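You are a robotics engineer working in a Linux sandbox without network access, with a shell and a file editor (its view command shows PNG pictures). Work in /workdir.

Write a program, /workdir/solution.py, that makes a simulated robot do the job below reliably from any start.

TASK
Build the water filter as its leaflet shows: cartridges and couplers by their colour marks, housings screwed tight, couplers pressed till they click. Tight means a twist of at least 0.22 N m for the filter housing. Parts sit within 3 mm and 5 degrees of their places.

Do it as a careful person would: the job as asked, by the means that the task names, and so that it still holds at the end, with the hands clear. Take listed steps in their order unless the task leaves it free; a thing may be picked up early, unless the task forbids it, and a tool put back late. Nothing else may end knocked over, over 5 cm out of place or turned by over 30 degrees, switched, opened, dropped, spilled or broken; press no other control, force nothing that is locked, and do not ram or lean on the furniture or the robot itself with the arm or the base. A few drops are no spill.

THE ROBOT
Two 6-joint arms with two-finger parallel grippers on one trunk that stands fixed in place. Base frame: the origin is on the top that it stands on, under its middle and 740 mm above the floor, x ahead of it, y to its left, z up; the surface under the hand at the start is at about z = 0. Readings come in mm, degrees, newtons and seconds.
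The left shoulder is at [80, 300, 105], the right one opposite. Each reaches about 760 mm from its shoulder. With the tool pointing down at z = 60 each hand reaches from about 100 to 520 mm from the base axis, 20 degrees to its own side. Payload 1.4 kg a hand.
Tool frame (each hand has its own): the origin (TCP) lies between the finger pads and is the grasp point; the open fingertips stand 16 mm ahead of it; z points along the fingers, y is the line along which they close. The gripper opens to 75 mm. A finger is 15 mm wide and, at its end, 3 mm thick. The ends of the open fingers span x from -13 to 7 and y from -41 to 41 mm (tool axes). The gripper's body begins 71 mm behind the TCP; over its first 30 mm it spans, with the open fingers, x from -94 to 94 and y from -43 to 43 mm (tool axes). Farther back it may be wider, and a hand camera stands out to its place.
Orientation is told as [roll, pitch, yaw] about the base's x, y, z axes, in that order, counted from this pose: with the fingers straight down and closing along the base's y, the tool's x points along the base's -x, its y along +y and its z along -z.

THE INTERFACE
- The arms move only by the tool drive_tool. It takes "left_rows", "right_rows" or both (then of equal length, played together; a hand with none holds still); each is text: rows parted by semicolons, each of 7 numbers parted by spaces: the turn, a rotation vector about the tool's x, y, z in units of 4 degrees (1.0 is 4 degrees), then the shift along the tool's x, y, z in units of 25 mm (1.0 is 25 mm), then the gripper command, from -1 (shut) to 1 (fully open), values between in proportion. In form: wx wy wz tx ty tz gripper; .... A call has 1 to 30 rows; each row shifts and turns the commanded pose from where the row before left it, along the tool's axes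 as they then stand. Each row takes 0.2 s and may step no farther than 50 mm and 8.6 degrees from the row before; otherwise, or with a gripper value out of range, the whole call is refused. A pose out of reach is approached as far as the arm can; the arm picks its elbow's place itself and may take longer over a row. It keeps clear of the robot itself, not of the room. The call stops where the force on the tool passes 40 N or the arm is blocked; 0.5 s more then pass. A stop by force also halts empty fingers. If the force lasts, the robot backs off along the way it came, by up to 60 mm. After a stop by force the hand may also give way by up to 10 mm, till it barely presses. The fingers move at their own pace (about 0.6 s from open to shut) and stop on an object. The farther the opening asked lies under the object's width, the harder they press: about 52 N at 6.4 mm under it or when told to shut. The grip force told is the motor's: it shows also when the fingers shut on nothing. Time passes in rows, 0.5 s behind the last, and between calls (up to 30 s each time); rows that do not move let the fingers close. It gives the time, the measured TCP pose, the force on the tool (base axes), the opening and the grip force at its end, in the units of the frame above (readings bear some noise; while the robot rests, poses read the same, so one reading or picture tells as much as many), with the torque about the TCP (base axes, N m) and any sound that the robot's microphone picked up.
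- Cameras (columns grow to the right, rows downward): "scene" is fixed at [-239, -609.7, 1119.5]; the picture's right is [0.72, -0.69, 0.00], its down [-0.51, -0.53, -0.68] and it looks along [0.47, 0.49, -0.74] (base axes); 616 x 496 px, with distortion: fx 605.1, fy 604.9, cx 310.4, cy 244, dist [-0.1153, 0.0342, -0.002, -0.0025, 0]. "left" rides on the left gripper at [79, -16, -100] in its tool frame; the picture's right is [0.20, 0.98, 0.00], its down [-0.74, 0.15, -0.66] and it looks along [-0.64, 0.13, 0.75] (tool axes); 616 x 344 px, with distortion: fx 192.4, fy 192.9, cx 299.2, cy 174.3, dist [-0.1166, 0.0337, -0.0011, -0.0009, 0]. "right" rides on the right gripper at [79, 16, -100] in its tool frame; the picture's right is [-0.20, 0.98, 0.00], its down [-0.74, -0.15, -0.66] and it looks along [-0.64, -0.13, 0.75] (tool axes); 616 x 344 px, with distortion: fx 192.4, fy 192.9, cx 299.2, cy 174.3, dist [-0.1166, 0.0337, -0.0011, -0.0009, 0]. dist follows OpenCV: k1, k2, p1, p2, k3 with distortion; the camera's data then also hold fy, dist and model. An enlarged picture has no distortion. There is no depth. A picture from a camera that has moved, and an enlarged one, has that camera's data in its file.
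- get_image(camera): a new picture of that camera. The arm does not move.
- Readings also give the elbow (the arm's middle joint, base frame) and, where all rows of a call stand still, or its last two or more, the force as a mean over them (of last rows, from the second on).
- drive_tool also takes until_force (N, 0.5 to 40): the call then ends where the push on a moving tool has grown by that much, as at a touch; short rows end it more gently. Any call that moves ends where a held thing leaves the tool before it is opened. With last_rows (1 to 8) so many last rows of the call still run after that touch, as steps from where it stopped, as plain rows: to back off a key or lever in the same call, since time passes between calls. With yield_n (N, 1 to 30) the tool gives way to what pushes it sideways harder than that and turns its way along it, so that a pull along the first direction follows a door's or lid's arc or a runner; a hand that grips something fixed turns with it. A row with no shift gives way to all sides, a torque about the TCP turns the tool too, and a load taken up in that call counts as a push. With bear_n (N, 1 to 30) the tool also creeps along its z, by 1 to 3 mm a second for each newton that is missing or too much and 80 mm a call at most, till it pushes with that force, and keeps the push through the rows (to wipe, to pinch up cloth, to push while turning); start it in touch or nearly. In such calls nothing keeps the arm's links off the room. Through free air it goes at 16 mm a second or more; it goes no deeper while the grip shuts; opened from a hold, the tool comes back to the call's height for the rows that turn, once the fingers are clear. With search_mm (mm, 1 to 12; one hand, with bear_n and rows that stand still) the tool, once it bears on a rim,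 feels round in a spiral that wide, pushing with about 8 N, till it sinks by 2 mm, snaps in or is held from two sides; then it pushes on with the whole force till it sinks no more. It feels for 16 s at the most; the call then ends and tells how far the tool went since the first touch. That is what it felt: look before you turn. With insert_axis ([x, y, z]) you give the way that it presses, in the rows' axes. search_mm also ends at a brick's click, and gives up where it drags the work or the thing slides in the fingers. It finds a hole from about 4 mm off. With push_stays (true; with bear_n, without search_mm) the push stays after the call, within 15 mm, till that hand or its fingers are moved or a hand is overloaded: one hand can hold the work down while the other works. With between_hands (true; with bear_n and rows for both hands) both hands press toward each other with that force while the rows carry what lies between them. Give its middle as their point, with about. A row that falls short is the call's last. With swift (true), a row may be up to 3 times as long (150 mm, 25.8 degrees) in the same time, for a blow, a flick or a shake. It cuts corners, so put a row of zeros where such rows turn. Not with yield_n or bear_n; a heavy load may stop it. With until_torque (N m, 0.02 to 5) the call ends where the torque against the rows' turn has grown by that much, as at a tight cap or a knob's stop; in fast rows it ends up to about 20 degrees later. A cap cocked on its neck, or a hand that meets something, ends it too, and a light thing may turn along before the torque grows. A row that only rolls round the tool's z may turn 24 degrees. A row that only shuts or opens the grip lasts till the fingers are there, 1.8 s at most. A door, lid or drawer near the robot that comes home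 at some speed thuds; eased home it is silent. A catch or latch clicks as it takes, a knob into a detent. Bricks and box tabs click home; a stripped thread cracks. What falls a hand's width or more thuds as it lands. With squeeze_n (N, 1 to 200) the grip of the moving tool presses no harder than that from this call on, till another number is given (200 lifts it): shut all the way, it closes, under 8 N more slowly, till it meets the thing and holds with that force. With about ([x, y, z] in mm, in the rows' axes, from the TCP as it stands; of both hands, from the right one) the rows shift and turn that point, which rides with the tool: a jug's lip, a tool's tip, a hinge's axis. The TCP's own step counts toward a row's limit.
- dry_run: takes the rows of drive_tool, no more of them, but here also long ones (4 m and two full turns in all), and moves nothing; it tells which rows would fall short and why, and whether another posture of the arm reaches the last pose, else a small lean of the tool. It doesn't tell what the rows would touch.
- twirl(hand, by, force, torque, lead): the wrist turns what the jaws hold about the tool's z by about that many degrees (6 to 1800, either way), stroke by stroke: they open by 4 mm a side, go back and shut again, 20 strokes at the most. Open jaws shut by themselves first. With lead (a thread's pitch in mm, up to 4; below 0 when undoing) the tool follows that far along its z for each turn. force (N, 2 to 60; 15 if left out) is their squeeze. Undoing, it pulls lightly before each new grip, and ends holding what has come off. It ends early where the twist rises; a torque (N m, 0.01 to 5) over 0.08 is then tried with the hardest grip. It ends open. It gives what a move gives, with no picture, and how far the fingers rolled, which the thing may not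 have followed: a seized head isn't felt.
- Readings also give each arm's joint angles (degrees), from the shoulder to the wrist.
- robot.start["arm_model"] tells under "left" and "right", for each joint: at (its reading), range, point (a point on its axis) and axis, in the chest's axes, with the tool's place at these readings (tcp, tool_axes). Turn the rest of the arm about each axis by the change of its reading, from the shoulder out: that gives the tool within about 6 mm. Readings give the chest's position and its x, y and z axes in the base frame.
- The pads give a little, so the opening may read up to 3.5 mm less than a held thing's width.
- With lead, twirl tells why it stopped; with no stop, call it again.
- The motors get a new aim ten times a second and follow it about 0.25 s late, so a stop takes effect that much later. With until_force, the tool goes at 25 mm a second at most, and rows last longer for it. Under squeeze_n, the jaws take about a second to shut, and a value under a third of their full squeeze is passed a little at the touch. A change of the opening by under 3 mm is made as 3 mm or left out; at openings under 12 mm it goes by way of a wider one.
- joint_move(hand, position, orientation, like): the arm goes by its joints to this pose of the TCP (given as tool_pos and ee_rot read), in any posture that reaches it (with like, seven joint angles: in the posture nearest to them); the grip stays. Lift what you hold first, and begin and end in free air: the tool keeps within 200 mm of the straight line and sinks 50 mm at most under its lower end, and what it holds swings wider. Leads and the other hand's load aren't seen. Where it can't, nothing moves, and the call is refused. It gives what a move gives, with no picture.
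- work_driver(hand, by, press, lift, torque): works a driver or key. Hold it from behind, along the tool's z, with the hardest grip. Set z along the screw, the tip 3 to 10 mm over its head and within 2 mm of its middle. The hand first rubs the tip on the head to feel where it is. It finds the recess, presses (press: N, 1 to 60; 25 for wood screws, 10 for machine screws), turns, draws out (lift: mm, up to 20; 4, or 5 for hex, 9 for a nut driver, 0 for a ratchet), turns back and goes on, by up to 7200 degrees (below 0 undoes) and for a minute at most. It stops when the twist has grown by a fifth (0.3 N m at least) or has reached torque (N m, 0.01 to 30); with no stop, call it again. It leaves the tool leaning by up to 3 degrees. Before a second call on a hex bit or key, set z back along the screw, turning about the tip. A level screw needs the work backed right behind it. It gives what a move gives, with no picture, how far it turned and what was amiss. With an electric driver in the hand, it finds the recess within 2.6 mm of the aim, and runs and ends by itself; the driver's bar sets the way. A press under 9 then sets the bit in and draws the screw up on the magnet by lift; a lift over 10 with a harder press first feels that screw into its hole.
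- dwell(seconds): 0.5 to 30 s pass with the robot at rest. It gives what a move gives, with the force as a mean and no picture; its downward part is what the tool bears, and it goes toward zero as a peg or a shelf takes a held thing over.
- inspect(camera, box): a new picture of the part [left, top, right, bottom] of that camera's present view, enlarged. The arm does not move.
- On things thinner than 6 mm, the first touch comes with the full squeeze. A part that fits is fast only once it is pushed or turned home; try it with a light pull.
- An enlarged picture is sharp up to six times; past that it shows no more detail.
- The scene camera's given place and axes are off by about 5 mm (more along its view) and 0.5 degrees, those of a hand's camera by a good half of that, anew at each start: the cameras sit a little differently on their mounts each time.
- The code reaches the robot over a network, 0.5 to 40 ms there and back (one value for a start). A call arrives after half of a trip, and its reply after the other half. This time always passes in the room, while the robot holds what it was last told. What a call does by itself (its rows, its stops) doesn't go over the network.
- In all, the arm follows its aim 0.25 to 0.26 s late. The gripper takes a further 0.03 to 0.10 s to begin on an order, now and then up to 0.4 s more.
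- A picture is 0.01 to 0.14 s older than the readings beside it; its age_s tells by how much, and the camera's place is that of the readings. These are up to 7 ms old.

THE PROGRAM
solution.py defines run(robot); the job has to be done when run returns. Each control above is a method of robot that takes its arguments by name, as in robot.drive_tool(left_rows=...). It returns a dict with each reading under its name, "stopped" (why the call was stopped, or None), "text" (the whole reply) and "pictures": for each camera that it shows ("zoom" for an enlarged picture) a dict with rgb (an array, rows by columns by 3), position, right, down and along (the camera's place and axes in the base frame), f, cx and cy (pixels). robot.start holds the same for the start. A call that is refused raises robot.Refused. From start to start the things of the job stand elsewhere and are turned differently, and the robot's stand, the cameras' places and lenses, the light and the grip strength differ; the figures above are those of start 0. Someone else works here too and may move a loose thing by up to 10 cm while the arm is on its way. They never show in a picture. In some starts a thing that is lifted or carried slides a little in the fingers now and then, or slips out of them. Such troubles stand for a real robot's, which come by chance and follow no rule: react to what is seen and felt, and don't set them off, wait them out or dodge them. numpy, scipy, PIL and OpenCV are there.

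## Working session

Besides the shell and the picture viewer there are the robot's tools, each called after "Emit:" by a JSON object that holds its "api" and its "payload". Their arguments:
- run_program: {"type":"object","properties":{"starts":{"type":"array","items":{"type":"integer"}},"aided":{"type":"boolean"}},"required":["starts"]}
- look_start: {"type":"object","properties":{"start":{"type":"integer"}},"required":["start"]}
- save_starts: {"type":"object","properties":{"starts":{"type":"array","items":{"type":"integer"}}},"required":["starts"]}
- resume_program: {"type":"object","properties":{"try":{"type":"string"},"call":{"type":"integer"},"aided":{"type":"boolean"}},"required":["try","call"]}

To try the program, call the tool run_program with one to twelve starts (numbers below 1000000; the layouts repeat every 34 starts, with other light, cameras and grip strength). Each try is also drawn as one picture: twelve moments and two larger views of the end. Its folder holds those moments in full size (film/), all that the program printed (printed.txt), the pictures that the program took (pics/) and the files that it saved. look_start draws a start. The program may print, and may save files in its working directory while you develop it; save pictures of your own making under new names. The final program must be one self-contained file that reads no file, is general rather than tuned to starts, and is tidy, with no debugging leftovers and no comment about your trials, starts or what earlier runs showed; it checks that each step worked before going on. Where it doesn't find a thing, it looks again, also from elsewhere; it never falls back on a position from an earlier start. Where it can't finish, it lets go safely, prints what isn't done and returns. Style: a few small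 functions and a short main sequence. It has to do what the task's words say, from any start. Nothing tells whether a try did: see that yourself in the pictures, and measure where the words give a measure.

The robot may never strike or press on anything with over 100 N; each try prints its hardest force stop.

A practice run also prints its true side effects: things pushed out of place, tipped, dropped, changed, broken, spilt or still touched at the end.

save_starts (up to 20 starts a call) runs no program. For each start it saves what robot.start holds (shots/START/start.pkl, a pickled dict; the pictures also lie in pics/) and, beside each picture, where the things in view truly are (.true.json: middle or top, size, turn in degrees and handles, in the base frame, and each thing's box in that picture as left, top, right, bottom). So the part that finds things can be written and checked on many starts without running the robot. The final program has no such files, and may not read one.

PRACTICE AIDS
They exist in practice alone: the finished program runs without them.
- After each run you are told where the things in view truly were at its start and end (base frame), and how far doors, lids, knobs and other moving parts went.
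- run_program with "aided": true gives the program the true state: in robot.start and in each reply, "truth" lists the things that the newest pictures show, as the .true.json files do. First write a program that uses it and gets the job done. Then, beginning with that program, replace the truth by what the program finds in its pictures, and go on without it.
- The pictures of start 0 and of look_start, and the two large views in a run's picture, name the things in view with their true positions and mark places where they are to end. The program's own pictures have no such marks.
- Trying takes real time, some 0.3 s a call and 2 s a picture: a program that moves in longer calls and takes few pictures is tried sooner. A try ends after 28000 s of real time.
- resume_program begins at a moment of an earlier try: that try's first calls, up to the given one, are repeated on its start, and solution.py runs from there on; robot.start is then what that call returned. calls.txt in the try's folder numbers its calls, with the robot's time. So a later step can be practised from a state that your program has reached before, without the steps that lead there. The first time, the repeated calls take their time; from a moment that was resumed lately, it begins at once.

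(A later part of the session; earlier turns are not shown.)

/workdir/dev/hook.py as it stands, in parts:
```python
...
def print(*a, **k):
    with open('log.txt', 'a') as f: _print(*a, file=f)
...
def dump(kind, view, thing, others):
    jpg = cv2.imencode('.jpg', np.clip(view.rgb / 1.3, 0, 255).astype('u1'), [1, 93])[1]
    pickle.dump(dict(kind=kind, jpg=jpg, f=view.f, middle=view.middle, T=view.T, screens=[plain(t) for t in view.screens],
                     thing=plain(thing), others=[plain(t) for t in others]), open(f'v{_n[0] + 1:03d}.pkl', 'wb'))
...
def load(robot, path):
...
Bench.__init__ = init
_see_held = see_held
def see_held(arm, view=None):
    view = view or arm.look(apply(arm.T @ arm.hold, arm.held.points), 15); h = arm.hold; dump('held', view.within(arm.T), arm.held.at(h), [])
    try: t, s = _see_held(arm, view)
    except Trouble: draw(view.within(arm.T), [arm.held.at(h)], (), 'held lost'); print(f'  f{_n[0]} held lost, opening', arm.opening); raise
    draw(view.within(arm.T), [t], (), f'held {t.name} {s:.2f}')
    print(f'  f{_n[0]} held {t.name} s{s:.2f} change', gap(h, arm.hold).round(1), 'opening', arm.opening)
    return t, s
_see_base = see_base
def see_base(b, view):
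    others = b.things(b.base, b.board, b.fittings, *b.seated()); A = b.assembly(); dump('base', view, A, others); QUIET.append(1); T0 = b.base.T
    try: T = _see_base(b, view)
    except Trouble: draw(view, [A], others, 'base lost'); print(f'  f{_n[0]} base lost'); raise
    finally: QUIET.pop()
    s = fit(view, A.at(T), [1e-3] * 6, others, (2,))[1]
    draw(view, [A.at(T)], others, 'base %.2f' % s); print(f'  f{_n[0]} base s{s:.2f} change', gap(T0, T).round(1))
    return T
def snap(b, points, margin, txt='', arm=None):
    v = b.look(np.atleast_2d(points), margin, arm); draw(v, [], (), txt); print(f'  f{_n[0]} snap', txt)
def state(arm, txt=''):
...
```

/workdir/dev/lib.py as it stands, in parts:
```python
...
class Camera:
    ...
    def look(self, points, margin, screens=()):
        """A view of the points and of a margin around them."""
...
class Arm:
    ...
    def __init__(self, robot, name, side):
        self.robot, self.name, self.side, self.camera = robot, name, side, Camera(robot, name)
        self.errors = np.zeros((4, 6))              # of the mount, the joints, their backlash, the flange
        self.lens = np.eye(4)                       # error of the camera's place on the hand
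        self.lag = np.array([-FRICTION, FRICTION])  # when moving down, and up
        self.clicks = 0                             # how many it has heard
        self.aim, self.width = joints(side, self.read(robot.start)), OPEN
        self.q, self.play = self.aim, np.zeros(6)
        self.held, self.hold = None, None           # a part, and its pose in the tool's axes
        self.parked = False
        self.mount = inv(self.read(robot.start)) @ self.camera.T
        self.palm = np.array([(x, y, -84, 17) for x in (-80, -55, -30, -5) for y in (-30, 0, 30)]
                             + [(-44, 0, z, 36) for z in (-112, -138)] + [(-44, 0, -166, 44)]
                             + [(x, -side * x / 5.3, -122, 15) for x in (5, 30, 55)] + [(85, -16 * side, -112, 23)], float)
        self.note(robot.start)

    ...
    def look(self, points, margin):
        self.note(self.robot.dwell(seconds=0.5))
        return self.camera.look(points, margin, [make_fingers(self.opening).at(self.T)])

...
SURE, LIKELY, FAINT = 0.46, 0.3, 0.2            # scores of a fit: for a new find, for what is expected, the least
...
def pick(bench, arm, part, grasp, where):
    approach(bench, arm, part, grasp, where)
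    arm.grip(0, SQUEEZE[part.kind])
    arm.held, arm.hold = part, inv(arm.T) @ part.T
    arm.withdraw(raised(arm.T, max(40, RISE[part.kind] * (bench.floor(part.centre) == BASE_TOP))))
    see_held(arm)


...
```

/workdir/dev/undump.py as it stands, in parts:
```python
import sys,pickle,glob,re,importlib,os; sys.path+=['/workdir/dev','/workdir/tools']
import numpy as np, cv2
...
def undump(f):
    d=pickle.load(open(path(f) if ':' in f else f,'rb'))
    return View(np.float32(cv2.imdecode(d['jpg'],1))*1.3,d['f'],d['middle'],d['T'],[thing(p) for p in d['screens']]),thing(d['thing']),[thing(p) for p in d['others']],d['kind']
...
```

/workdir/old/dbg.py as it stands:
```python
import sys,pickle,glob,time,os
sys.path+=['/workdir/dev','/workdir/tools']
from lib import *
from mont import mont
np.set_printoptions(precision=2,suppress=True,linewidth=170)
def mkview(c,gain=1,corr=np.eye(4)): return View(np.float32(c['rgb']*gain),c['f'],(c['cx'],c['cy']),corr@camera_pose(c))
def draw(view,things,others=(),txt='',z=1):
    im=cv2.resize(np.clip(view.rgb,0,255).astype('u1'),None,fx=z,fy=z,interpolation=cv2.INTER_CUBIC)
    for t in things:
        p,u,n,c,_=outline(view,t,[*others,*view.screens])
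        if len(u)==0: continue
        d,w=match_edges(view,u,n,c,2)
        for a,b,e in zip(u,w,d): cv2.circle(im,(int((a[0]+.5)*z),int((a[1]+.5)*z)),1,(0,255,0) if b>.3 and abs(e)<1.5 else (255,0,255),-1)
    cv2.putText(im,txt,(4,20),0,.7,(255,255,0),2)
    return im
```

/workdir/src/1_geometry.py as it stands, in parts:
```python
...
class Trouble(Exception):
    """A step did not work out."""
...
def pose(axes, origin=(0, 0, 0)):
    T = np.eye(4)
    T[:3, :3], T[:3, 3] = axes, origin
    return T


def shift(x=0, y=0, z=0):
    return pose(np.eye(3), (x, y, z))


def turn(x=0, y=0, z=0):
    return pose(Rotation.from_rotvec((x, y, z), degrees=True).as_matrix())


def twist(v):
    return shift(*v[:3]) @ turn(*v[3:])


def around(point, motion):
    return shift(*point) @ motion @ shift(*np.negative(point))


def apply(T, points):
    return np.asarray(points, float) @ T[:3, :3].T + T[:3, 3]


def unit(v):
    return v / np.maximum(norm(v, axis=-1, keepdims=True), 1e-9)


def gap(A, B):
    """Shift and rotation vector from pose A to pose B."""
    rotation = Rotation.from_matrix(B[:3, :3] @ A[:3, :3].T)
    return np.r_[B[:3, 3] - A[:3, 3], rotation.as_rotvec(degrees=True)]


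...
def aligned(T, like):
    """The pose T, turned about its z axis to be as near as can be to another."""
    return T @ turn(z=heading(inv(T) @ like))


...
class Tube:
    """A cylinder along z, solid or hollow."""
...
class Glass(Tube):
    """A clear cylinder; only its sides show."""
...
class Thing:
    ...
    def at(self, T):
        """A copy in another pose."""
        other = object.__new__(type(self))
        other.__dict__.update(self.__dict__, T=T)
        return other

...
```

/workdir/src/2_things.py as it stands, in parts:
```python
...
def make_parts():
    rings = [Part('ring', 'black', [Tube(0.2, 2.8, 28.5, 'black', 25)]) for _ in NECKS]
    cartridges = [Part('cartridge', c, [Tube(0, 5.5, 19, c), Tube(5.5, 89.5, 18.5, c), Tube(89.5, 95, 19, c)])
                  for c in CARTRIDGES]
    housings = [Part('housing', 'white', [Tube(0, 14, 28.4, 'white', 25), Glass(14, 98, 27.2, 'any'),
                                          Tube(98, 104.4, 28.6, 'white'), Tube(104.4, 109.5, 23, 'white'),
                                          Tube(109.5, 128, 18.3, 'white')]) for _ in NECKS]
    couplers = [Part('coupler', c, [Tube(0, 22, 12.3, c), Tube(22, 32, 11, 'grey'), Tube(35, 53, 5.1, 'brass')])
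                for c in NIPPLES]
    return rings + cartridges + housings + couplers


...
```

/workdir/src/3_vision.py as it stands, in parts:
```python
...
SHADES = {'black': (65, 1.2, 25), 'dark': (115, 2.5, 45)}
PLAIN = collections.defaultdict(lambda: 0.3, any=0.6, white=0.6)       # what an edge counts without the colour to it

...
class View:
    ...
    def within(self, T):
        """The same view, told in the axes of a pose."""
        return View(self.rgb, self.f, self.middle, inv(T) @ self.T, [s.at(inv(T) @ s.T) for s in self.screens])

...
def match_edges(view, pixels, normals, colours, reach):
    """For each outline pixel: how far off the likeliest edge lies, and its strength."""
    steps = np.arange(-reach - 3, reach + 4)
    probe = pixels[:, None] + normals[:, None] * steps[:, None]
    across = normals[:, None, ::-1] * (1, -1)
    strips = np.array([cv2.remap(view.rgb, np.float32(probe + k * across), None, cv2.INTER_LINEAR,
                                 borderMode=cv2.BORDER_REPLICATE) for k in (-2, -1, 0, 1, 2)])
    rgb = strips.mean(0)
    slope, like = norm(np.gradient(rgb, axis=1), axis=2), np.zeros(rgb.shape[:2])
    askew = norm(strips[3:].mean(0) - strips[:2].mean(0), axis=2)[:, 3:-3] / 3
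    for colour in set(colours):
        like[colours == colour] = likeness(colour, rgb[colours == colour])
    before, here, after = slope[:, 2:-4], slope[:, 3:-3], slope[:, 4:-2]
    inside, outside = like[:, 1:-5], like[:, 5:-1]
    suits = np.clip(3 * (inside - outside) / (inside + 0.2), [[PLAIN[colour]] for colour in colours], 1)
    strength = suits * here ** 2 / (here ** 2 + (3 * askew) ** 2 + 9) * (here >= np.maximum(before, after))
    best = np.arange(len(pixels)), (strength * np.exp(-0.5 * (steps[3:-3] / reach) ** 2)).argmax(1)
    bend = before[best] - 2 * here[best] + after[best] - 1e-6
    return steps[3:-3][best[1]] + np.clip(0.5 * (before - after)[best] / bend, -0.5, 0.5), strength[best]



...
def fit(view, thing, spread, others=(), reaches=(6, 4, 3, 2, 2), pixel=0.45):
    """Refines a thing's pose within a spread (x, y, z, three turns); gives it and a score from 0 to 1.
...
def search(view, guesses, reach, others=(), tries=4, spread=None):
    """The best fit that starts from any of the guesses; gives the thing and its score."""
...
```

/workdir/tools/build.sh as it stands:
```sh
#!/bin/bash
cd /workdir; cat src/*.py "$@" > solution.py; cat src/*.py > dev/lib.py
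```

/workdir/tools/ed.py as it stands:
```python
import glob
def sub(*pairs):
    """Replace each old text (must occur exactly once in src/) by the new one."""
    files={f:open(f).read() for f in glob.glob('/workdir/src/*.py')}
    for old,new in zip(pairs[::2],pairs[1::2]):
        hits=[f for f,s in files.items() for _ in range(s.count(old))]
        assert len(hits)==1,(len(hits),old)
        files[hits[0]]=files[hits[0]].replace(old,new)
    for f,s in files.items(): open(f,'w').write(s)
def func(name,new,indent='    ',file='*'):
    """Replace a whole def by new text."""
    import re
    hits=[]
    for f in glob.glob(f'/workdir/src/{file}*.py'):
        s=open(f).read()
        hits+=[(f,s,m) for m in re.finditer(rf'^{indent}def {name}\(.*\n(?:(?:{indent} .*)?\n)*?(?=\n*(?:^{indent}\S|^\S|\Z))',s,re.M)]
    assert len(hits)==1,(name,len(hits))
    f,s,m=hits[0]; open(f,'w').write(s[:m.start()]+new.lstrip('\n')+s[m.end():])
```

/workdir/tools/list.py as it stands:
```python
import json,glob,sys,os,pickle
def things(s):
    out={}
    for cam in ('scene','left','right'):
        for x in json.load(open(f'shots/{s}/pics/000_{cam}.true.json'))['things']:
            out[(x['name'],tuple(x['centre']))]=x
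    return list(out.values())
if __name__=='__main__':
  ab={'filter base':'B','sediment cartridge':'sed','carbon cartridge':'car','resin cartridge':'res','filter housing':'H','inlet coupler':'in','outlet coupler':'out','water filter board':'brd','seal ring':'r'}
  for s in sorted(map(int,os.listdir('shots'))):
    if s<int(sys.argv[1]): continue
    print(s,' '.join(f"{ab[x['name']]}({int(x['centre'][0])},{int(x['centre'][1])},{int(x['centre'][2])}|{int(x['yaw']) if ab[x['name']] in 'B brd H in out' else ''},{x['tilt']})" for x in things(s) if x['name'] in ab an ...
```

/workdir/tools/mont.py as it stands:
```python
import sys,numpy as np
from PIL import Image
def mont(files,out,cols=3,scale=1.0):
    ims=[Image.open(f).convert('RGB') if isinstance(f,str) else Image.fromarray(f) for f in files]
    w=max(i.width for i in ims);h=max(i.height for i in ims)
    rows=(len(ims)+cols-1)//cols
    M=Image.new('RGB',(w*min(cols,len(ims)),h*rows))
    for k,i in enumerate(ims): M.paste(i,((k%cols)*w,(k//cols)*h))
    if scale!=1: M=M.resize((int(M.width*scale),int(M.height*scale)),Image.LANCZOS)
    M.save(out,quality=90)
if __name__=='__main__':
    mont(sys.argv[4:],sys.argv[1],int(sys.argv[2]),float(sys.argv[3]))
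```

```bash
cd /workdir && python - <<'E'
import sys; sys.path+=['/workdir/tools']
from ed import *
sub("Tube(0, 14, 28.4, 'white', 25), Glass(14, 98, 27.2, 'any'),","Tube(0, 14, 28.4, 'white', 24.9), Glass(14, 98, 28, 'any'),",
"Tube(98, 104.4, 28.6, 'white'), Tube(104.4, 109.5, 23, 'white'),","Tube(98, 104, 28.6, 'white'), Tube(104, 110, 22.3, 'white'),",
"Tube(109.5, 128, 18.3, 'white')","Tube(110, 127.8, 18.6, 'white')",
"Tube(35, 53, 5.1, 'brass')","Tube(35.4, 52.8, 5.3, 'brass')",
"PLAIN = collections.defaultdict(lambda: 0.3, any=0.6, white=0.6)       # what an edge counts without the colour to it",
"PLAIN = {'any': 0.6, 'white': 0.6, 'grey': 0.4, 'black': 0.3}       # what an edge counts without its colour",
"[[PLAIN[colour]] for","[[PLAIN.get(colour, 0)] for")
E
tools/build.sh dev/hook.py; cd dev; cat > ev2.py <<'E'
from undump import *
I=pickle.load(open('i43.pkl','rb')); R={}
for k,kind,name,hand,s0,g in I:
    if kind!='held': continue
    v,t,o,_=undump(k); H=t.T
    z=unit(H[:3,2]*(1,0,1)); N=aligned(pose(np.c_[np.cross((0,1,0),z),(0,1,0),z],H[:3,3]*(1,0,1)+(0,26.75*np.sign(H[1,3])*('ring' in name),0)),H)
    c,_=fit(v,t.at(N),(5,.02,5,.02,8,.02),(),(12,9,7,5,3),.7); f,s=fit(v,c,(2,1,2,1,2,1),(),(4,3,2,2))
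    R[k]=(f.T,s); ty=f.T[1,3]-f.T[1,2]*(f.T[:3,3]@f.T[:3,2])
    if 'ring' not in name and (len(sys.argv)<2 or sys.argv[1] in name) or len(sys.argv)>1 and sys.argv[1] in name: print(k,name[:9],s0,'%.2f'%s,'foot',f.T[:3,3].round(1),'y@tcp %.1f'%ty,'side %.1f'%np.degrees(f.T[1,2]),'tilt %.1f'%np.degrees(np.arctan2(f.T[0,2],-f.T[2,2])))
pickle.dump(R,open('/tmp/held.pkl','wb'))
E
python ev2.py hous; python ev2.py 'black cart'
```

```text
043_0:243 white hou 0.66 0.63 foot [64.2 -0.2  0.5] y@tcp 0.0 side 0.2 tilt -90.1
043_0:244 white hou 0.56 0.58 foot [64.7 -0.7 -1.6] y@tcp -0.6 side 0.1 tilt -91.6
043_0:250 white hou 0.37 0.46 foot [49.7 -1.  46.7] y@tcp -0.6 side 0.3 tilt -50.0
043_0:251 white hou 0.27 0.41 foot [47.2 -0.6 47.7] y@tcp -0.1 side 0.4 tilt -49.1
043_0:253 white hou 0 0.28 foot [56.   0.  51.1] y@tcp -0.5 side -0.4 tilt -62.5
043_0:254 white hou 0.34 0.25 foot [56.7 -1.6 39.6] y@tcp -1.1 side 0.4 tilt -67.5
043_0:267 white hou 0.46 0.48 foot [-89.3  -1.8  33.9] y@tcp -0.0 side 1.1 tilt 70.3
043_0:268 white hou 0.5 0.49 foot [-91.7  -1.4  40.5] y@tcp -1.7 side -0.2 tilt 68.7
043_0:270 white hou 0.46 0.49 foot [-93.4  -1.7  40.7] y@tcp -2.0 side -0.1 tilt 69.2
043_0:272 white hou 0.5 0.49 foot [-93.   -1.6  40.8] y@tcp -1.7 side -0.1 tilt 69.2
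043_0:274 white hou 0.52 0.50 foot [-94.3  -1.7  41.9] y@tcp -2.0 side -0.2 tilt 68.6
043_0:276 white hou 0.52 0.53 foot [-93.2  -1.6  41.8] y@tcp -1.1 side 0.3 tilt 67.9
043_0:278 white hou 0.53 0.52 foot [-93.7  -1.5  41.3] y@tcp -1.5 side 0.0 tilt 68.1
043_0:294 white hou 0.35 0.51 foot [-61.   -2.4  26.5] y@tcp -1.1 side 1.1 tilt 68.2
043_0:295 white hou 0.39 0.44 foot [-60.9  -2.3  26.8] y@tcp -1.0 side 1.1 tilt 68.4
043_0:297 white hou 0.43 0.48 foot [-61.4  -2.4  27.2] y@tcp -1.2 side 1.1 tilt 68.1
043_0:299 white hou 0.57 0.54 foot [-61.4  -2.3  26.8] y@tcp -1.0 side 1.1 tilt 68.2
043_0:301 white hou 0.57 0.52 foot [-61.5  -2.   26.8] y@tcp -0.8 side 1.0 tilt 68.3
043_0:303 white hou 0.57 0.55 foot [-61.4  -2.2  27. ] y@tcp -0.9 side 1.0 tilt 68.2
043_0:305 white hou 0.56 0.52 foot [-60.9  -2.   27.2] y@tcp -0.9 side 0.9 tilt 68.2
043_2:241 white hou 0.45 0.40 foot [-84.6   0.   32.6] y@tcp 0.4 side 0.3 tilt 67.9
043_2:242 white hou 0.49 0.53 foot [-81.7  -1.3  34. ] y@tcp -0.2 side 0.7 tilt 67.2
043_2:244 white hou 0.5 0.50 foot [-81.5  -1.2  33.8] y@tcp -0.2 side 0.7 tilt 67.2
043_2:246 white hou 0.54 0.50 foot [-81.9  -1.4  33.1] y@tcp -0.5 side 0.6 tilt 68.0
043_2:248 white hou 0.61 0.58 foot [-81.4  -1.1  33.9] y@tcp -0.0 side 0.7 tilt 67.3
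043_5:207 white hou 0.36 0.36 foot [50.8 -1.2 51.1] y@tcp -0.5 side 0.6 tilt -47.8
043_5:208 white hou 0.32 0.39 foot [51.3 -0.4 43.3] y@tcp 0.7 side 0.9 tilt -50.0
043_5:210 white hou 0.29 0.37 foot [51.1 -0.6 43. ] y@tcp 0.4 side 0.8 tilt -50.1
043_5:212 white hou 0.29 0.51 foot [52.1 -1.9 42.5] y@tcp -0.7 side 1.0 tilt -50.5
043_5:223 white hou 0.33 0.39 foot [49.3  0.2 53.1] y@tcp -0.6 side -0.6 tilt -47.4
043_5:224 white hou 0.31 0.39 foot [49.8  0.7 46. ] y@tcp 0.4 side -0.3 tilt -49.6
043_5:226 white hou 0.32 0.29 foot [48.8  1.2 53.1] y@tcp 0.4 side -0.6 tilt -48.9
043_5:228 white hou 0.32 0.37 foot [49.9  0.5 45.2] y@tcp -0.0 side -0.5 tilt -51.0
043_5:230 white hou 0.31 0.51 foot [50.4 -0.4 45.6] y@tcp -0.7 side -0.2 tilt -50.1
043_5:240 white hou 0.37 0.50 foot [58.3 -0.6 35.7] y@tcp -0.6 side 0.0 tilt -59.8
043_5:241 white hou 0.29 0.40 foot [57.9 -0.4 36.2] y@tcp -0.6 side -0.2 tilt -59.5
043_5:243 white hou 0.37 0.46 foot [57.5  0.6 36.4] y@tcp 0.5 side -0.1 tilt -59.3
043_0:163 black car 0.53 0.58 foot [29.   0.4 53.7] y@tcp 0.5 side 0.1 tilt -30.7
043_0:164 black car 0.45 0.42 foot [28.2 -0.2 55. ] y@tcp -0.0 side 0.2 tilt -30.1
043_0:166 black car 0.43 0.42 foot [28.6  0.1 54.7] y@tcp 0.1 side -0.0 tilt -30.3
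043_0:168 black car 0.44 0.41 foot [29.4  0.1 59.7] y@tcp 0.1 side -0.0 tilt -29.7
043_0:170 black car 0.44 0.43 foot [28.5 -0.1 54.7] y@tcp 0.1 side 0.2 tilt -30.1
043_1:284 black car 0.59 0.58 foot [28.2  0.2 50.2] y@tcp -0.1 side -0.3 tilt -31.2
043_1:285 black car 0.42 0.41 foot [28.3 -0.1 52.2] y@tcp 0.0 side 0.1 tilt -34.1
043_1:287 black car 0.41 0.38 foot [29.2 -0.2 51.4] y@tcp -0.0 side 0.2 tilt -36.2
043_1:289 black car 0.44 0.41 foot [27.8  0.1 50.9] y@tcp -0.0 side -0.1 tilt -30.4
043_2:188 black car 0.59 0.62 foot [27.1  0.5 79.6] y@tcp -0.1 side -0.4 tilt -19.9
043_2:189 black car 0.58 0.55 foot [27.2  0.5 80.4] y@tcp 0.1 side -0.2 tilt -20.1
043_2:191 black car 0.53 0.50 foot [27.8  0.2 80.1] y@tcp -0.0 side -0.1 tilt -20.9
043_2:193 black car 0.53 0.50 foot [27.2  0.3 80.1] y@tcp 0.1 side -0.1 tilt -20.3
043_2:195 black car 0.53 0.50 foot [27.4  0.4 80.2] y@tcp 0.2 side -0.2 tilt -20.0
043_5:156 black car 0.63 0.66 foot [25.2  0.2 78. ] y@tcp -0.2 side -0.3 tilt -19.4
043_5:157 black car 0.54 0.49 foot [27.4  0.1 78. ] y@tcp 0.5 side 0.3 tilt -22.9
043_5:159 black car 0.52 0.51 foot [24.8 -0.  78.6] y@tcp -0.1 side -0.1 tilt -19.7
043_5:161 black car 0.54 0.54 foot [24.8 -0.  78.6] y@tcp -0.1 side -0.1 tilt -19.9
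043_5:163 black car 0.54 0.53 foot [24.9  0.  78.8] y@tcp -0.1 side -0.1 tilt -20.2
```

```bash
cd /workdir && python - <<'E'
import sys; sys.path+=['/workdir/tools']
from ed import *
func('see_held','''
def see_held(arm, view=None):
    """Measures how the held part sits between the fingers; it may have slid or swung along the pads."""
    view = (view or arm.look(apply(arm.T @ arm.hold, arm.held.points), 15)).within(arm.T)
    part, meant = arm.held.at(arm.hold), inv(arm.grasp.T)
    square = around(meant[:3, 3], twist(gap(meant, arm.hold) * (1, 0, 1, 0, 1, 0))) @ meant
    kept, score = fit(view, part, (1, 1, 1, 0.3, 0.1, 0.3), (), (3, 2, 2))
    fits = [(kept, score + 0.04)]
    for T in (square, square @ shift(z=-7), square @ shift(z=7), turn(y=-10) @ square, turn(y=10) @ square):
        coarse, _ = fit(view, part.at(T), (5, 0.02, 5, 0.02, 8, 0.02), (), (12, 9, 7, 5, 3), 0.7)
        fits.append(fit(view, coarse, (2, 1, 2, 1, 2, 1)))
    found, score = max(fits, key=lambda fitted: fitted[1])
    if score < FAINT:
        raise Trouble(f'the {part.name} is not seen in the hand')
    arm.hold = aligned(found.T, arm.hold)
    return found, score

''',indent='')
sub("        self.held, self.hold = None, None           # a part, and its pose in the tool's axes\n",
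"        self.held, self.hold = None, None           # a part, and its pose in the tool's axes\n        self.grasp = None                           # how it was meant to be held\n",
"    arm.held, arm.hold = part, inv(arm.T) @ part.T\n","    arm.held, arm.hold, arm.grasp = part, inv(arm.T) @ part.T, grasp\n")
E
tools/build.sh dev/hook.py; cd dev; cat > ev2.py <<'E'
from undump import *
import time
I=pickle.load(open('i43.pkl','rb')); R={}; last=None; t0=time.time()
class A: pass
for k,kind,name,hand,s0,g in I:
    if kind=='search' and hand and 'base' not in name: last=None
    if kind!='held' or not any(a in name for a in sys.argv[1:]): continue
    v,t,o,_=undump(k); H=t.T
    if last is None:
        a=A(); a.T=np.eye(4); a.held=t; a.hold=H; a.grasp=A(); z=unit(H[:3,2]*(1,0,1))
        a.grasp.T=inv(aligned(pose(np.c_[np.cross((0,1,0),z),(0,1,0),z],H[:3,3]*(1,0,1)+(0,26.75*np.sign(H[1,3])*('ring' in name),0)),H)); print('\n'+k,name[:9],end=': ')
    last=k
    try: f,s=see_held(a,v)
    except Trouble: print('LOST',end=' '); continue
    R[k]=(f.T,s); print('%.2f(%.1f %.1f %.1f|%.0f %.0f)'%(s,*f.T[:3,3],np.degrees(f.T[1,2]),np.degrees(np.arctan2(f.T[0,2],-f.T[2,2]))),end=' ')
print(time.time()-t0,len(R))
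E
(python ev2.py ring > /tmp/r.txt &); python ev2.py hous cart; sleep 5; head -24 /tmp/r.txt
```

```text
043_0:163 black car: 0.61(28.9 0.5 53.9|0 -30) 0.47(28.5 -0.2 54.6|0 -30) 0.47(28.6 0.1 54.8|0 -30) 0.48(28.3 -0.1 54.9|0 -30) 0.47(28.4 -0.1 54.7|0 -30) 
043_0:183 white car: 0.68(26.2 0.8 78.6|-0 -20) 0.59(26.6 0.4 78.9|-0 -20) 0.55(26.7 0.1 78.9|-0 -20) 0.54(26.7 0.2 79.0|-0 -20) 
043_0:201 orange ca: 0.45(28.2 0.0 52.8|0 -30) 0.31(31.7 -0.5 66.1|0 -27) 0.49(43.5 -0.3 92.6|-0 -25) 0.51(44.7 -0.5 91.9|-0 -25) 0.62(49.8 -1.0 88.8|1 -31) 
043_0:243 white hou: 0.68(64.2 -0.2 0.5|0 -90) 0.59(64.7 -0.7 -1.6|0 -92) 
043_0:250 white hou: 0.51(49.8 -0.9 46.4|0 -50) 0.43(47.8 -0.5 46.4|0 -50) 0.42(47.8 -0.8 46.9|0 -50) 0.50(48.1 -1.3 45.9|0 -50) 
043_0:267 white hou: 0.50(-89.1 -1.7 34.3|1 70) 0.50(-94.3 -1.4 42.0|-0 69) 0.54(-94.1 -1.7 41.5|-0 69) 0.55(-93.7 -1.5 41.6|-0 69) 0.56(-93.2 -1.7 41.3|-0 69) 0.59(-93.0 -1.5 41.2|-0 69) 0.60(-93.0 -1.5 40.8|-0 69) 
043_0:294 white hou: 0.51(-61.0 -2.4 26.5|1 68) 0.53(-61.1 -2.4 26.9|1 68) 0.52(-61.3 -2.6 27.1|1 68) 0.58(-61.4 -2.4 26.9|1 68) 0.55(-61.3 -2.3 27.0|1 68) 0.59(-61.3 -2.3 27.0|1 68) 0.56(-60.9 -2.2 27.3|1 68) 
043_1:284 black car: 0.59(27.8 0.4 50.7|-1 -30) 0.41(28.8 -0.1 52.0|0 -36) 0.43(29.0 -0.2 52.1|0 -36) 0.46(28.9 0.2 52.1|0 -36) 
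043_1:302 white car: 0.58(33.7 0.2 45.4|-0 -40) 0.48(33.6 -0.4 45.7|-0 -40) 0.48(33.5 -0.2 46.0|-0 -40) 
043_1:318 orange ca: 0.57(30.5 -0.3 53.6|0 -31) 0.48(31.0 -0.4 53.6|0 -31) 0.48(30.9 -0.5 53.7|0 -31) 0.48(30.6 -0.3 53.7|0 -31) 
043_2:188 black car: 0.67(27.2 0.4 79.6|-0 -20) 0.59(27.2 0.5 80.3|-0 -20) 0.53(27.3 0.2 80.2|-0 -20) 0.54(27.1 0.3 80.1|-0 -20) 0.54(27.4 0.4 80.3|-0 -20) 
043_2:207 white car: 0.71(26.3 -0.6 77.1|0 -20) 0.61(27.2 -0.7 77.3|0 -20) 0.59(27.0 -0.7 77.0|0 -20) 0.57(27.3 -0.2 76.9|0 -20) 
043_2:224 orange ca: 0.44(25.3 -1.0 51.4|1 -29) 0.43(26.7 -1.0 54.3|1 -32) 0.44(26.9 -0.7 54.4|1 -32) 0.42(26.7 -0.8 54.4|1 -32) 
043_2:241 white hou: 0.48(-84.3 -0.1 32.6|0 67) 0.55(-82.2 -1.1 34.0|1 67) 0.54(-81.8 -1.3 33.9|1 67) 0.56(-81.8 -1.4 33.4|1 67) 0.62(-81.4 -1.1 33.9|1 67) 
043_5:156 black car: 0.70(25.2 0.1 78.0|-0 -20) 0.54(25.0 0.4 78.6|-0 -20) 0.55(24.8 0.0 78.6|-0 -20) 0.58(24.7 0.0 78.5|-0 -20) 0.57(24.7 0.0 78.7|-0 -20) 
043_5:173 white car: 0.67(24.8 -0.6 77.7|0 -20) 0.62(25.3 -0.8 77.7|0 -20) 0.63(25.3 -0.7 77.9|0 -20) 0.61(25.2 -0.3 78.0|0 -20) 0.63(25.0 -0.5 78.0|0 -20) 
043_5:190 orange ca: 0.53(28.9 -1.2 55.0|1 -31) 0.47(29.4 -1.4 55.3|1 -31) 0.47(28.7 -1.1 55.2|1 -31) 0.46(29.1 -0.7 55.3|1 -31) 0.44(29.1 -1.2 55.4|1 -31) 
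043_5:207 white hou: 0.47(52.1 -1.8 42.9|1 -50) 0.43(51.4 -0.4 43.0|1 -50) 0.41(51.2 -0.6 42.9|1 -50) 0.54(52.0 -1.9 42.7|1 -50) 
043_5:223 white hou: 0.53(50.8 -0.5 45.3|-0 -51) 0.42(50.2 0.7 45.0|-0 -51) 0.41(49.9 0.8 45.2|-0 -51) 0.41(49.7 0.6 45.3|-0 -51) 0.56(50.6 -0.4 45.2|-0 -50) 
043_5:240 white hou: 0.54(58.4 -0.6 35.3|0 -60) 0.44(58.2 -0.4 35.7|-0 -60) 0.49(57.8 0.6 35.5|-0 -60) 16.939013957977295 90

043_0:63 black rin: 0.68(-1.9 -26.1 11.8|0 0) 0.53(-2.2 -26.5 12.1|0 0) 0.57(-2.2 -26.4 12.3|0 0) 
043_0:89 black rin: 0.76(-2.0 -26.2 11.3|0 0) 
043_0:113 black rin: 0.76(-1.4 -26.3 11.8|0 0) 0.57(-1.8 -26.3 12.2|0 0) 0.58(-1.8 -26.3 12.5|0 0) 0.60(-1.8 -26.7 12.4|0 0) 
043_0:139 black rin: 0.73(-0.9 26.2 12.1|-0 -0) 0.55(-0.7 26.9 13.9|-1 -5) 0.66(-1.3 27.1 14.1|-1 -5) 
043_1:70 black rin: 0.64(-3.5 -25.6 8.6|3 8) 
043_1:99 black rin: 0.71(-2.2 -25.8 11.2|-0 11) 
043_1:124 black rin: 0.80(-0.5 26.0 18.2|-1 14) 0.69(-2.3 26.1 18.0|-1 14) 0.77(-2.7 26.1 18.4|-1 14) 0.78(-2.1 25.9 17.9|-1 14) 
043_1:151 black rin: 0.64(-2.3 -26.0 12.3|2 1) 0.58(1.1 -26.7 13.9|1 -4) 0.62(0.7 -26.9 14.0|1 -4) 0.64(0.7 -27.3 14.4|1 -4) 
043_1:177 black rin: 0.74(-2.0 25.9 10.6|-0 0) 
043_1:200 black rin: 0.74(-2.3 25.7 10.5|-0 0) 
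043_1:223 black rin: 0.73(-2.0 25.6 10.2|-0 0) 
043_1:246 black rin: 0.76(-7.2 -26.1 16.8|1 27) 0.54(-8.8 -26.4 17.4|1 27) 0.34(-9.0 -26.1 17.7|1 27) 0.47(-9.0 -26.2 18.1|1 27) 
043_2:66 black rin: 0.70(-1.1 -26.2 12.5|1 -1) 0.59(-0.9 -27.2 12.7|1 -1) 0.60(-1.1 -27.0 12.8|1 -1) 
043_2:91 black rin: 0.65(-1.8 -26.9 10.5|0 -0) 
043_2:114 black rin: 0.72(-1.4 -26.5 11.3|0 -0) 
043_2:136 black rin: 0.74(-0.1 26.0 13.4|-0 -10) 0.63(-1.2 26.2 13.6|-0 -10) 0.65(-1.1 26.5 14.0|-0 -10) 0.68(-1.5 26.6 13.9|-0 -10) 
043_2:161 black rin: 0.71(-0.9 25.5 11.9|-0 -0) 0.56(-1.8 24.9 12.0|-0 -0) 0.68(-1.8 24.7 12.3|-0 -0) 0.64(-2.0 25.1 12.4|-0 -0) 0.66(-2.1 25.3 12.6|-0 -0) 
043_3:63 black rin: 0.74(-1.9 -26.9 10.4|1 0) 
043_3:88 black rin: 0.77(-0.4 -27.1 15.6|0 -0) 0.66(1.1 -26.2 16.1|0 -0) 0.70(1.1 -26.1 16.2|0 -0) 
043_3:118 black rin: 0.69(-0.8 25.6 13.8|-0 -0) 0.64(-1.3 26.4 13.9|-0 -0) 0.68(-1.1 26.7 14.4|-0 -0) 0.69(-1.0 26.8 14.6|-0 -0) 
043_3:146 black rin: 0.74(-1.8 -27.1 10.8|0 -0) 
043_5:63 black rin: 0.69(-1.9 -26.0 10.5|0 0) 
043_5:86 black rin: 0.70(-1.3 27.0 11.9|-0 -0) 0.56(-2.4 26.4 12.4|-0 -0) 0.61(-2.5 26.4 12.7|-0 -0) 0.60(-2.5 26.6 12.7|-0 -0) 
```

```bash
cd /workdir; cd dev; cat > ev3.py <<'E'
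from undump import *
I=pickle.load(open('i43.pkl','rb')); R={}; out=[]
for k,kind,name,hand,s0,g in I:
    if kind!='base': continue
    v,t,o,_=undump(k); spread=(8,8,5,1,1,2)
    def see(t):
        b,_=search(v,[t],12,o,spread=spread)
        return max((fit(v,b.at(b.T@shift(x)),spread,o,(4,3,2,2)) for x in (-3.5,0,3.5)),key=lambda f:f[1])
    f,s=see(t); rng=np.random.default_rng(len(out))
    g,s1=see(t.at(around(t.centre,twist(rng.normal(size=6)*(3,3,3,.5,.5,.7)))@t.T)); a=rng.random()*6.28
    _,s2=see(t.at(shift(45*np.cos(a),45*np.sin(a))@t.T))
    out.append((k,s0,s,s1,s2,norm(gap(f.T,g.T)[:3]),norm(gap(t.T,f.T)[:3]))); R[k]=(f.T,s)
X=np.array([o[1:] for o in out]); print('old new restart false dist moved'); print(np.percentile(X,[0,5,25,50,90,97,100],axis=0))
for o in sorted(out,key=lambda o:o[2])[:10]+sorted(out,key=lambda o:-o[5])[:8]: print(o[0],np.array(o[1:]))
pickle.dump(R,open('/tmp/base.pkl','wb'))
E
python ev3.py
```

```text
old new restart false dist moved
[[0.   0.17 0.16 0.03 0.   0.2 ]
 [0.25 0.25 0.25 0.04 0.   0.61]
 [0.38 0.35 0.35 0.05 0.   1.34]
 [0.48 0.45 0.45 0.08 0.   1.95]
 [0.58 0.54 0.54 0.19 0.04 3.15]
 [0.61 0.55 0.55 0.23 0.17 4.09]
 [0.62 0.58 0.58 0.28 1.12 4.38]]
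043_5:242 [0.   0.17 0.16 0.07 1.12 4.05]
043_5:229 [0.   0.18 0.18 0.04 0.09 2.78]
043_5:225 [0.23 0.19 0.19 0.04 0.19 4.38]
043_5:211 [0.   0.2  0.2  0.05 0.07 4.18]
043_5:209 [0.22 0.2  0.2  0.04 0.19 3.07]
043_5:227 [0.21 0.21 0.21 0.05 0.04 3.07]
043_0:252 [0.25 0.23 0.23 0.06 0.02 3.96]
043_0:269 [0.33 0.26 0.26 0.08 0.09 2.33]
043_0:209 [0.26 0.27 0.27 0.05 0.05 2.04]
043_0:203 [0.3  0.27 0.27 0.08 0.02 1.01]
043_5:242 [0.   0.17 0.16 0.07 1.12 4.05]
043_2:243 [0.37 0.3  0.3  0.04 0.52 2.84]
043_5:225 [0.23 0.19 0.19 0.04 0.19 4.38]
043_5:209 [0.22 0.2  0.2  0.04 0.19 3.07]
043_0:167 [0.52 0.47 0.47 0.08 0.17 1.64]
043_5:229 [0.   0.18 0.18 0.04 0.09 2.78]
043_0:269 [0.33 0.26 0.26 0.08 0.09 2.33]
043_2:231 [0.3  0.34 0.34 0.07 0.07 2.21]
```

```bash
cd /workdir; cat dev/world.py; grep -h 'heard\|  !' runs/043_*/log.txt | cut -c1-250 | head -20; grep -h 'held black ring' runs/043_*/log.txt | awk '{print $NF}' | sort -n | uniq -c | tr '\n' ';'; grep -B12 'does not sit right' runs/043_start1/log.txt | cut -c1-150
```

```text
from dbg import *
from list import things
import lib
NAMES={'seal ring':[0,1,2],'sediment cartridge':[3],'carbon cartridge':[4],'resin cartridge':[5],'filter housing':[6,7,8],'inlet coupler':[9],'outlet coupler':[10]}
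class R: pass
def world(s,rng):
    r=R(); r.start=pickle.load(open(f'/workdir/shots/{s}/start.pkl','rb')); b=Bench(r); free={k:list(v) for k,v in NAMES.items()}
    T=things(s)
    for t in T:
        F=shift(*t['centre'][:2])@turn(z=t['yaw'])
        if t['name']=='filter base': b.base.T=raised(F,BASE_TOP)
        if t['name']=='water filter board': b.board.T=b.fittings.T=F
        if t['name']=='water filter leaflet': b.leaflet.T=F@shift(0,-96)
    for p,x in zip(b.parts,RESTS): p.T=b.board.T@shift(x,-105,21)
    for t in T:
        if t['name'] in free and t['name']!='seal ring':
            p=b.parts[free[t['name']].pop(0)]; x,y,z=t['centre']
            if t['tilt']<10: p.T=standing(p,x,y,z-p.length/2).T; continue
            for k in range(200):
                p.T=lying(p,x,y,z-p.radius,rng.uniform(0,360)).T
                ax=apply(p.T,np.linspace((0,0,10),(0,0,p.length-10),6))
                if min(o.distance(ax).min() for o in b.things(p,b.board,b.fittings))>p.radius: break
    for p in b.missing(): p.T=(standing(p,250,b.board.centre[1]+300,9) if p.kind=='cartridge' else lying(p,190,b.board.centre[1]+(170 if p.colour=='red' else -170),0,rng.uniform(0,360))).T
    for a in b.arms: a.q=PARKS[0]
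    return b
def seats(b):
    S=[shift(x,0,0) for x in SOCKETS.values()]
    return S+S+[raised(s,3) for s in S]+[shift(x,0,4) for x in NIPPLES.values()]
if __name__=='__main__':
  os.chdir('/workdir')
  for s in map(int,sys.argv[1:]):
    rng=np.random.default_rng(s); b=world(s,rng); out=[]; t0=time.time()
    for p,seat in zip(b.parts,seats(b)):
        txt=p.kind[:3]+':'
        for k in range(4):
            try: arm,g,A,B,last=plan(b,p,b.base.T@seat)
            except Trouble: txt+='FAIL'; break
            c=[rate(b,arm,p,[g],X[None],r)[0,0] for X,r in ((A,40),(B,RISE[p.kind] if last else 40))]
            txt+=f"{arm.name[0]}{g.T[2,3]:.0f}/{g.tilt}({c[0]:.0f},{c[1]:.0f}){'' if last else 'U' if B[2,2]>.9 else 'L'} "; p.T=B
            if last: break
        p.T=b.base.T@seat; out.append(txt)
    print(s,f'{time.time()-t0:.0f}s',''.join(out),flush=True)
      4 1.7;      2 2.3;      9 2.6;      1 3.1;      1 3.3;      4 3.8;      3 3.9;      3 4.0;     32 4.2;      5 4.3;     settle 2.8 1 miss [-0.1  0.3  0.6 -0.2 -0.3 -0.5]
  f253 base s0.54 change [ 1.8  1.1  1.5 -0.1  0.1  0.3]
  f254 black ring n1 s0.60 at [428.3  94.   43.9] moved [ 1.2 -0.8  0.5] lean 0.3
  f255 black ring n1 s0.58 at [427.5  94.4  46.3] moved [ 3.7 -0.5 -3. ] lean 12.6
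  f256 black ring n1 s0.59 at [427.1  94.9  50.2] moved [2.5 2.4 0.9] lean 12.5
  f257 black ring n1 s0.54 at [427.1  94.5  52.9] moved [0.1 3.  3.6] lean 12.2
  f258 black ring n1 s0.52 at [427.8  94.   52.4] moved [-1.6  1.6  3.1] lean 12.2
  f259 black ring n1 s0.52 at [428.5  94.   50.6] moved [-1.9 -0.8  1.3] lean 12.5
  f260 black ring n1 s0.58 at [427.7  95.1  51.3] moved [-1.8 -2.1  2. ] lean 12.6
  f261 black ring n1 s0.63 at [427.1  95.3  50.1] moved [-0.  -2.9  0.8] lean 13.3
  f262 black ring n1 s0.53 at [427.9  94.3  43.6] moved [ 3.1 -3.  -5.7] lean 13.1
    sits black ring False
[980s] TROUBLE in carry: Trouble the black ring does not sit right < carry
```

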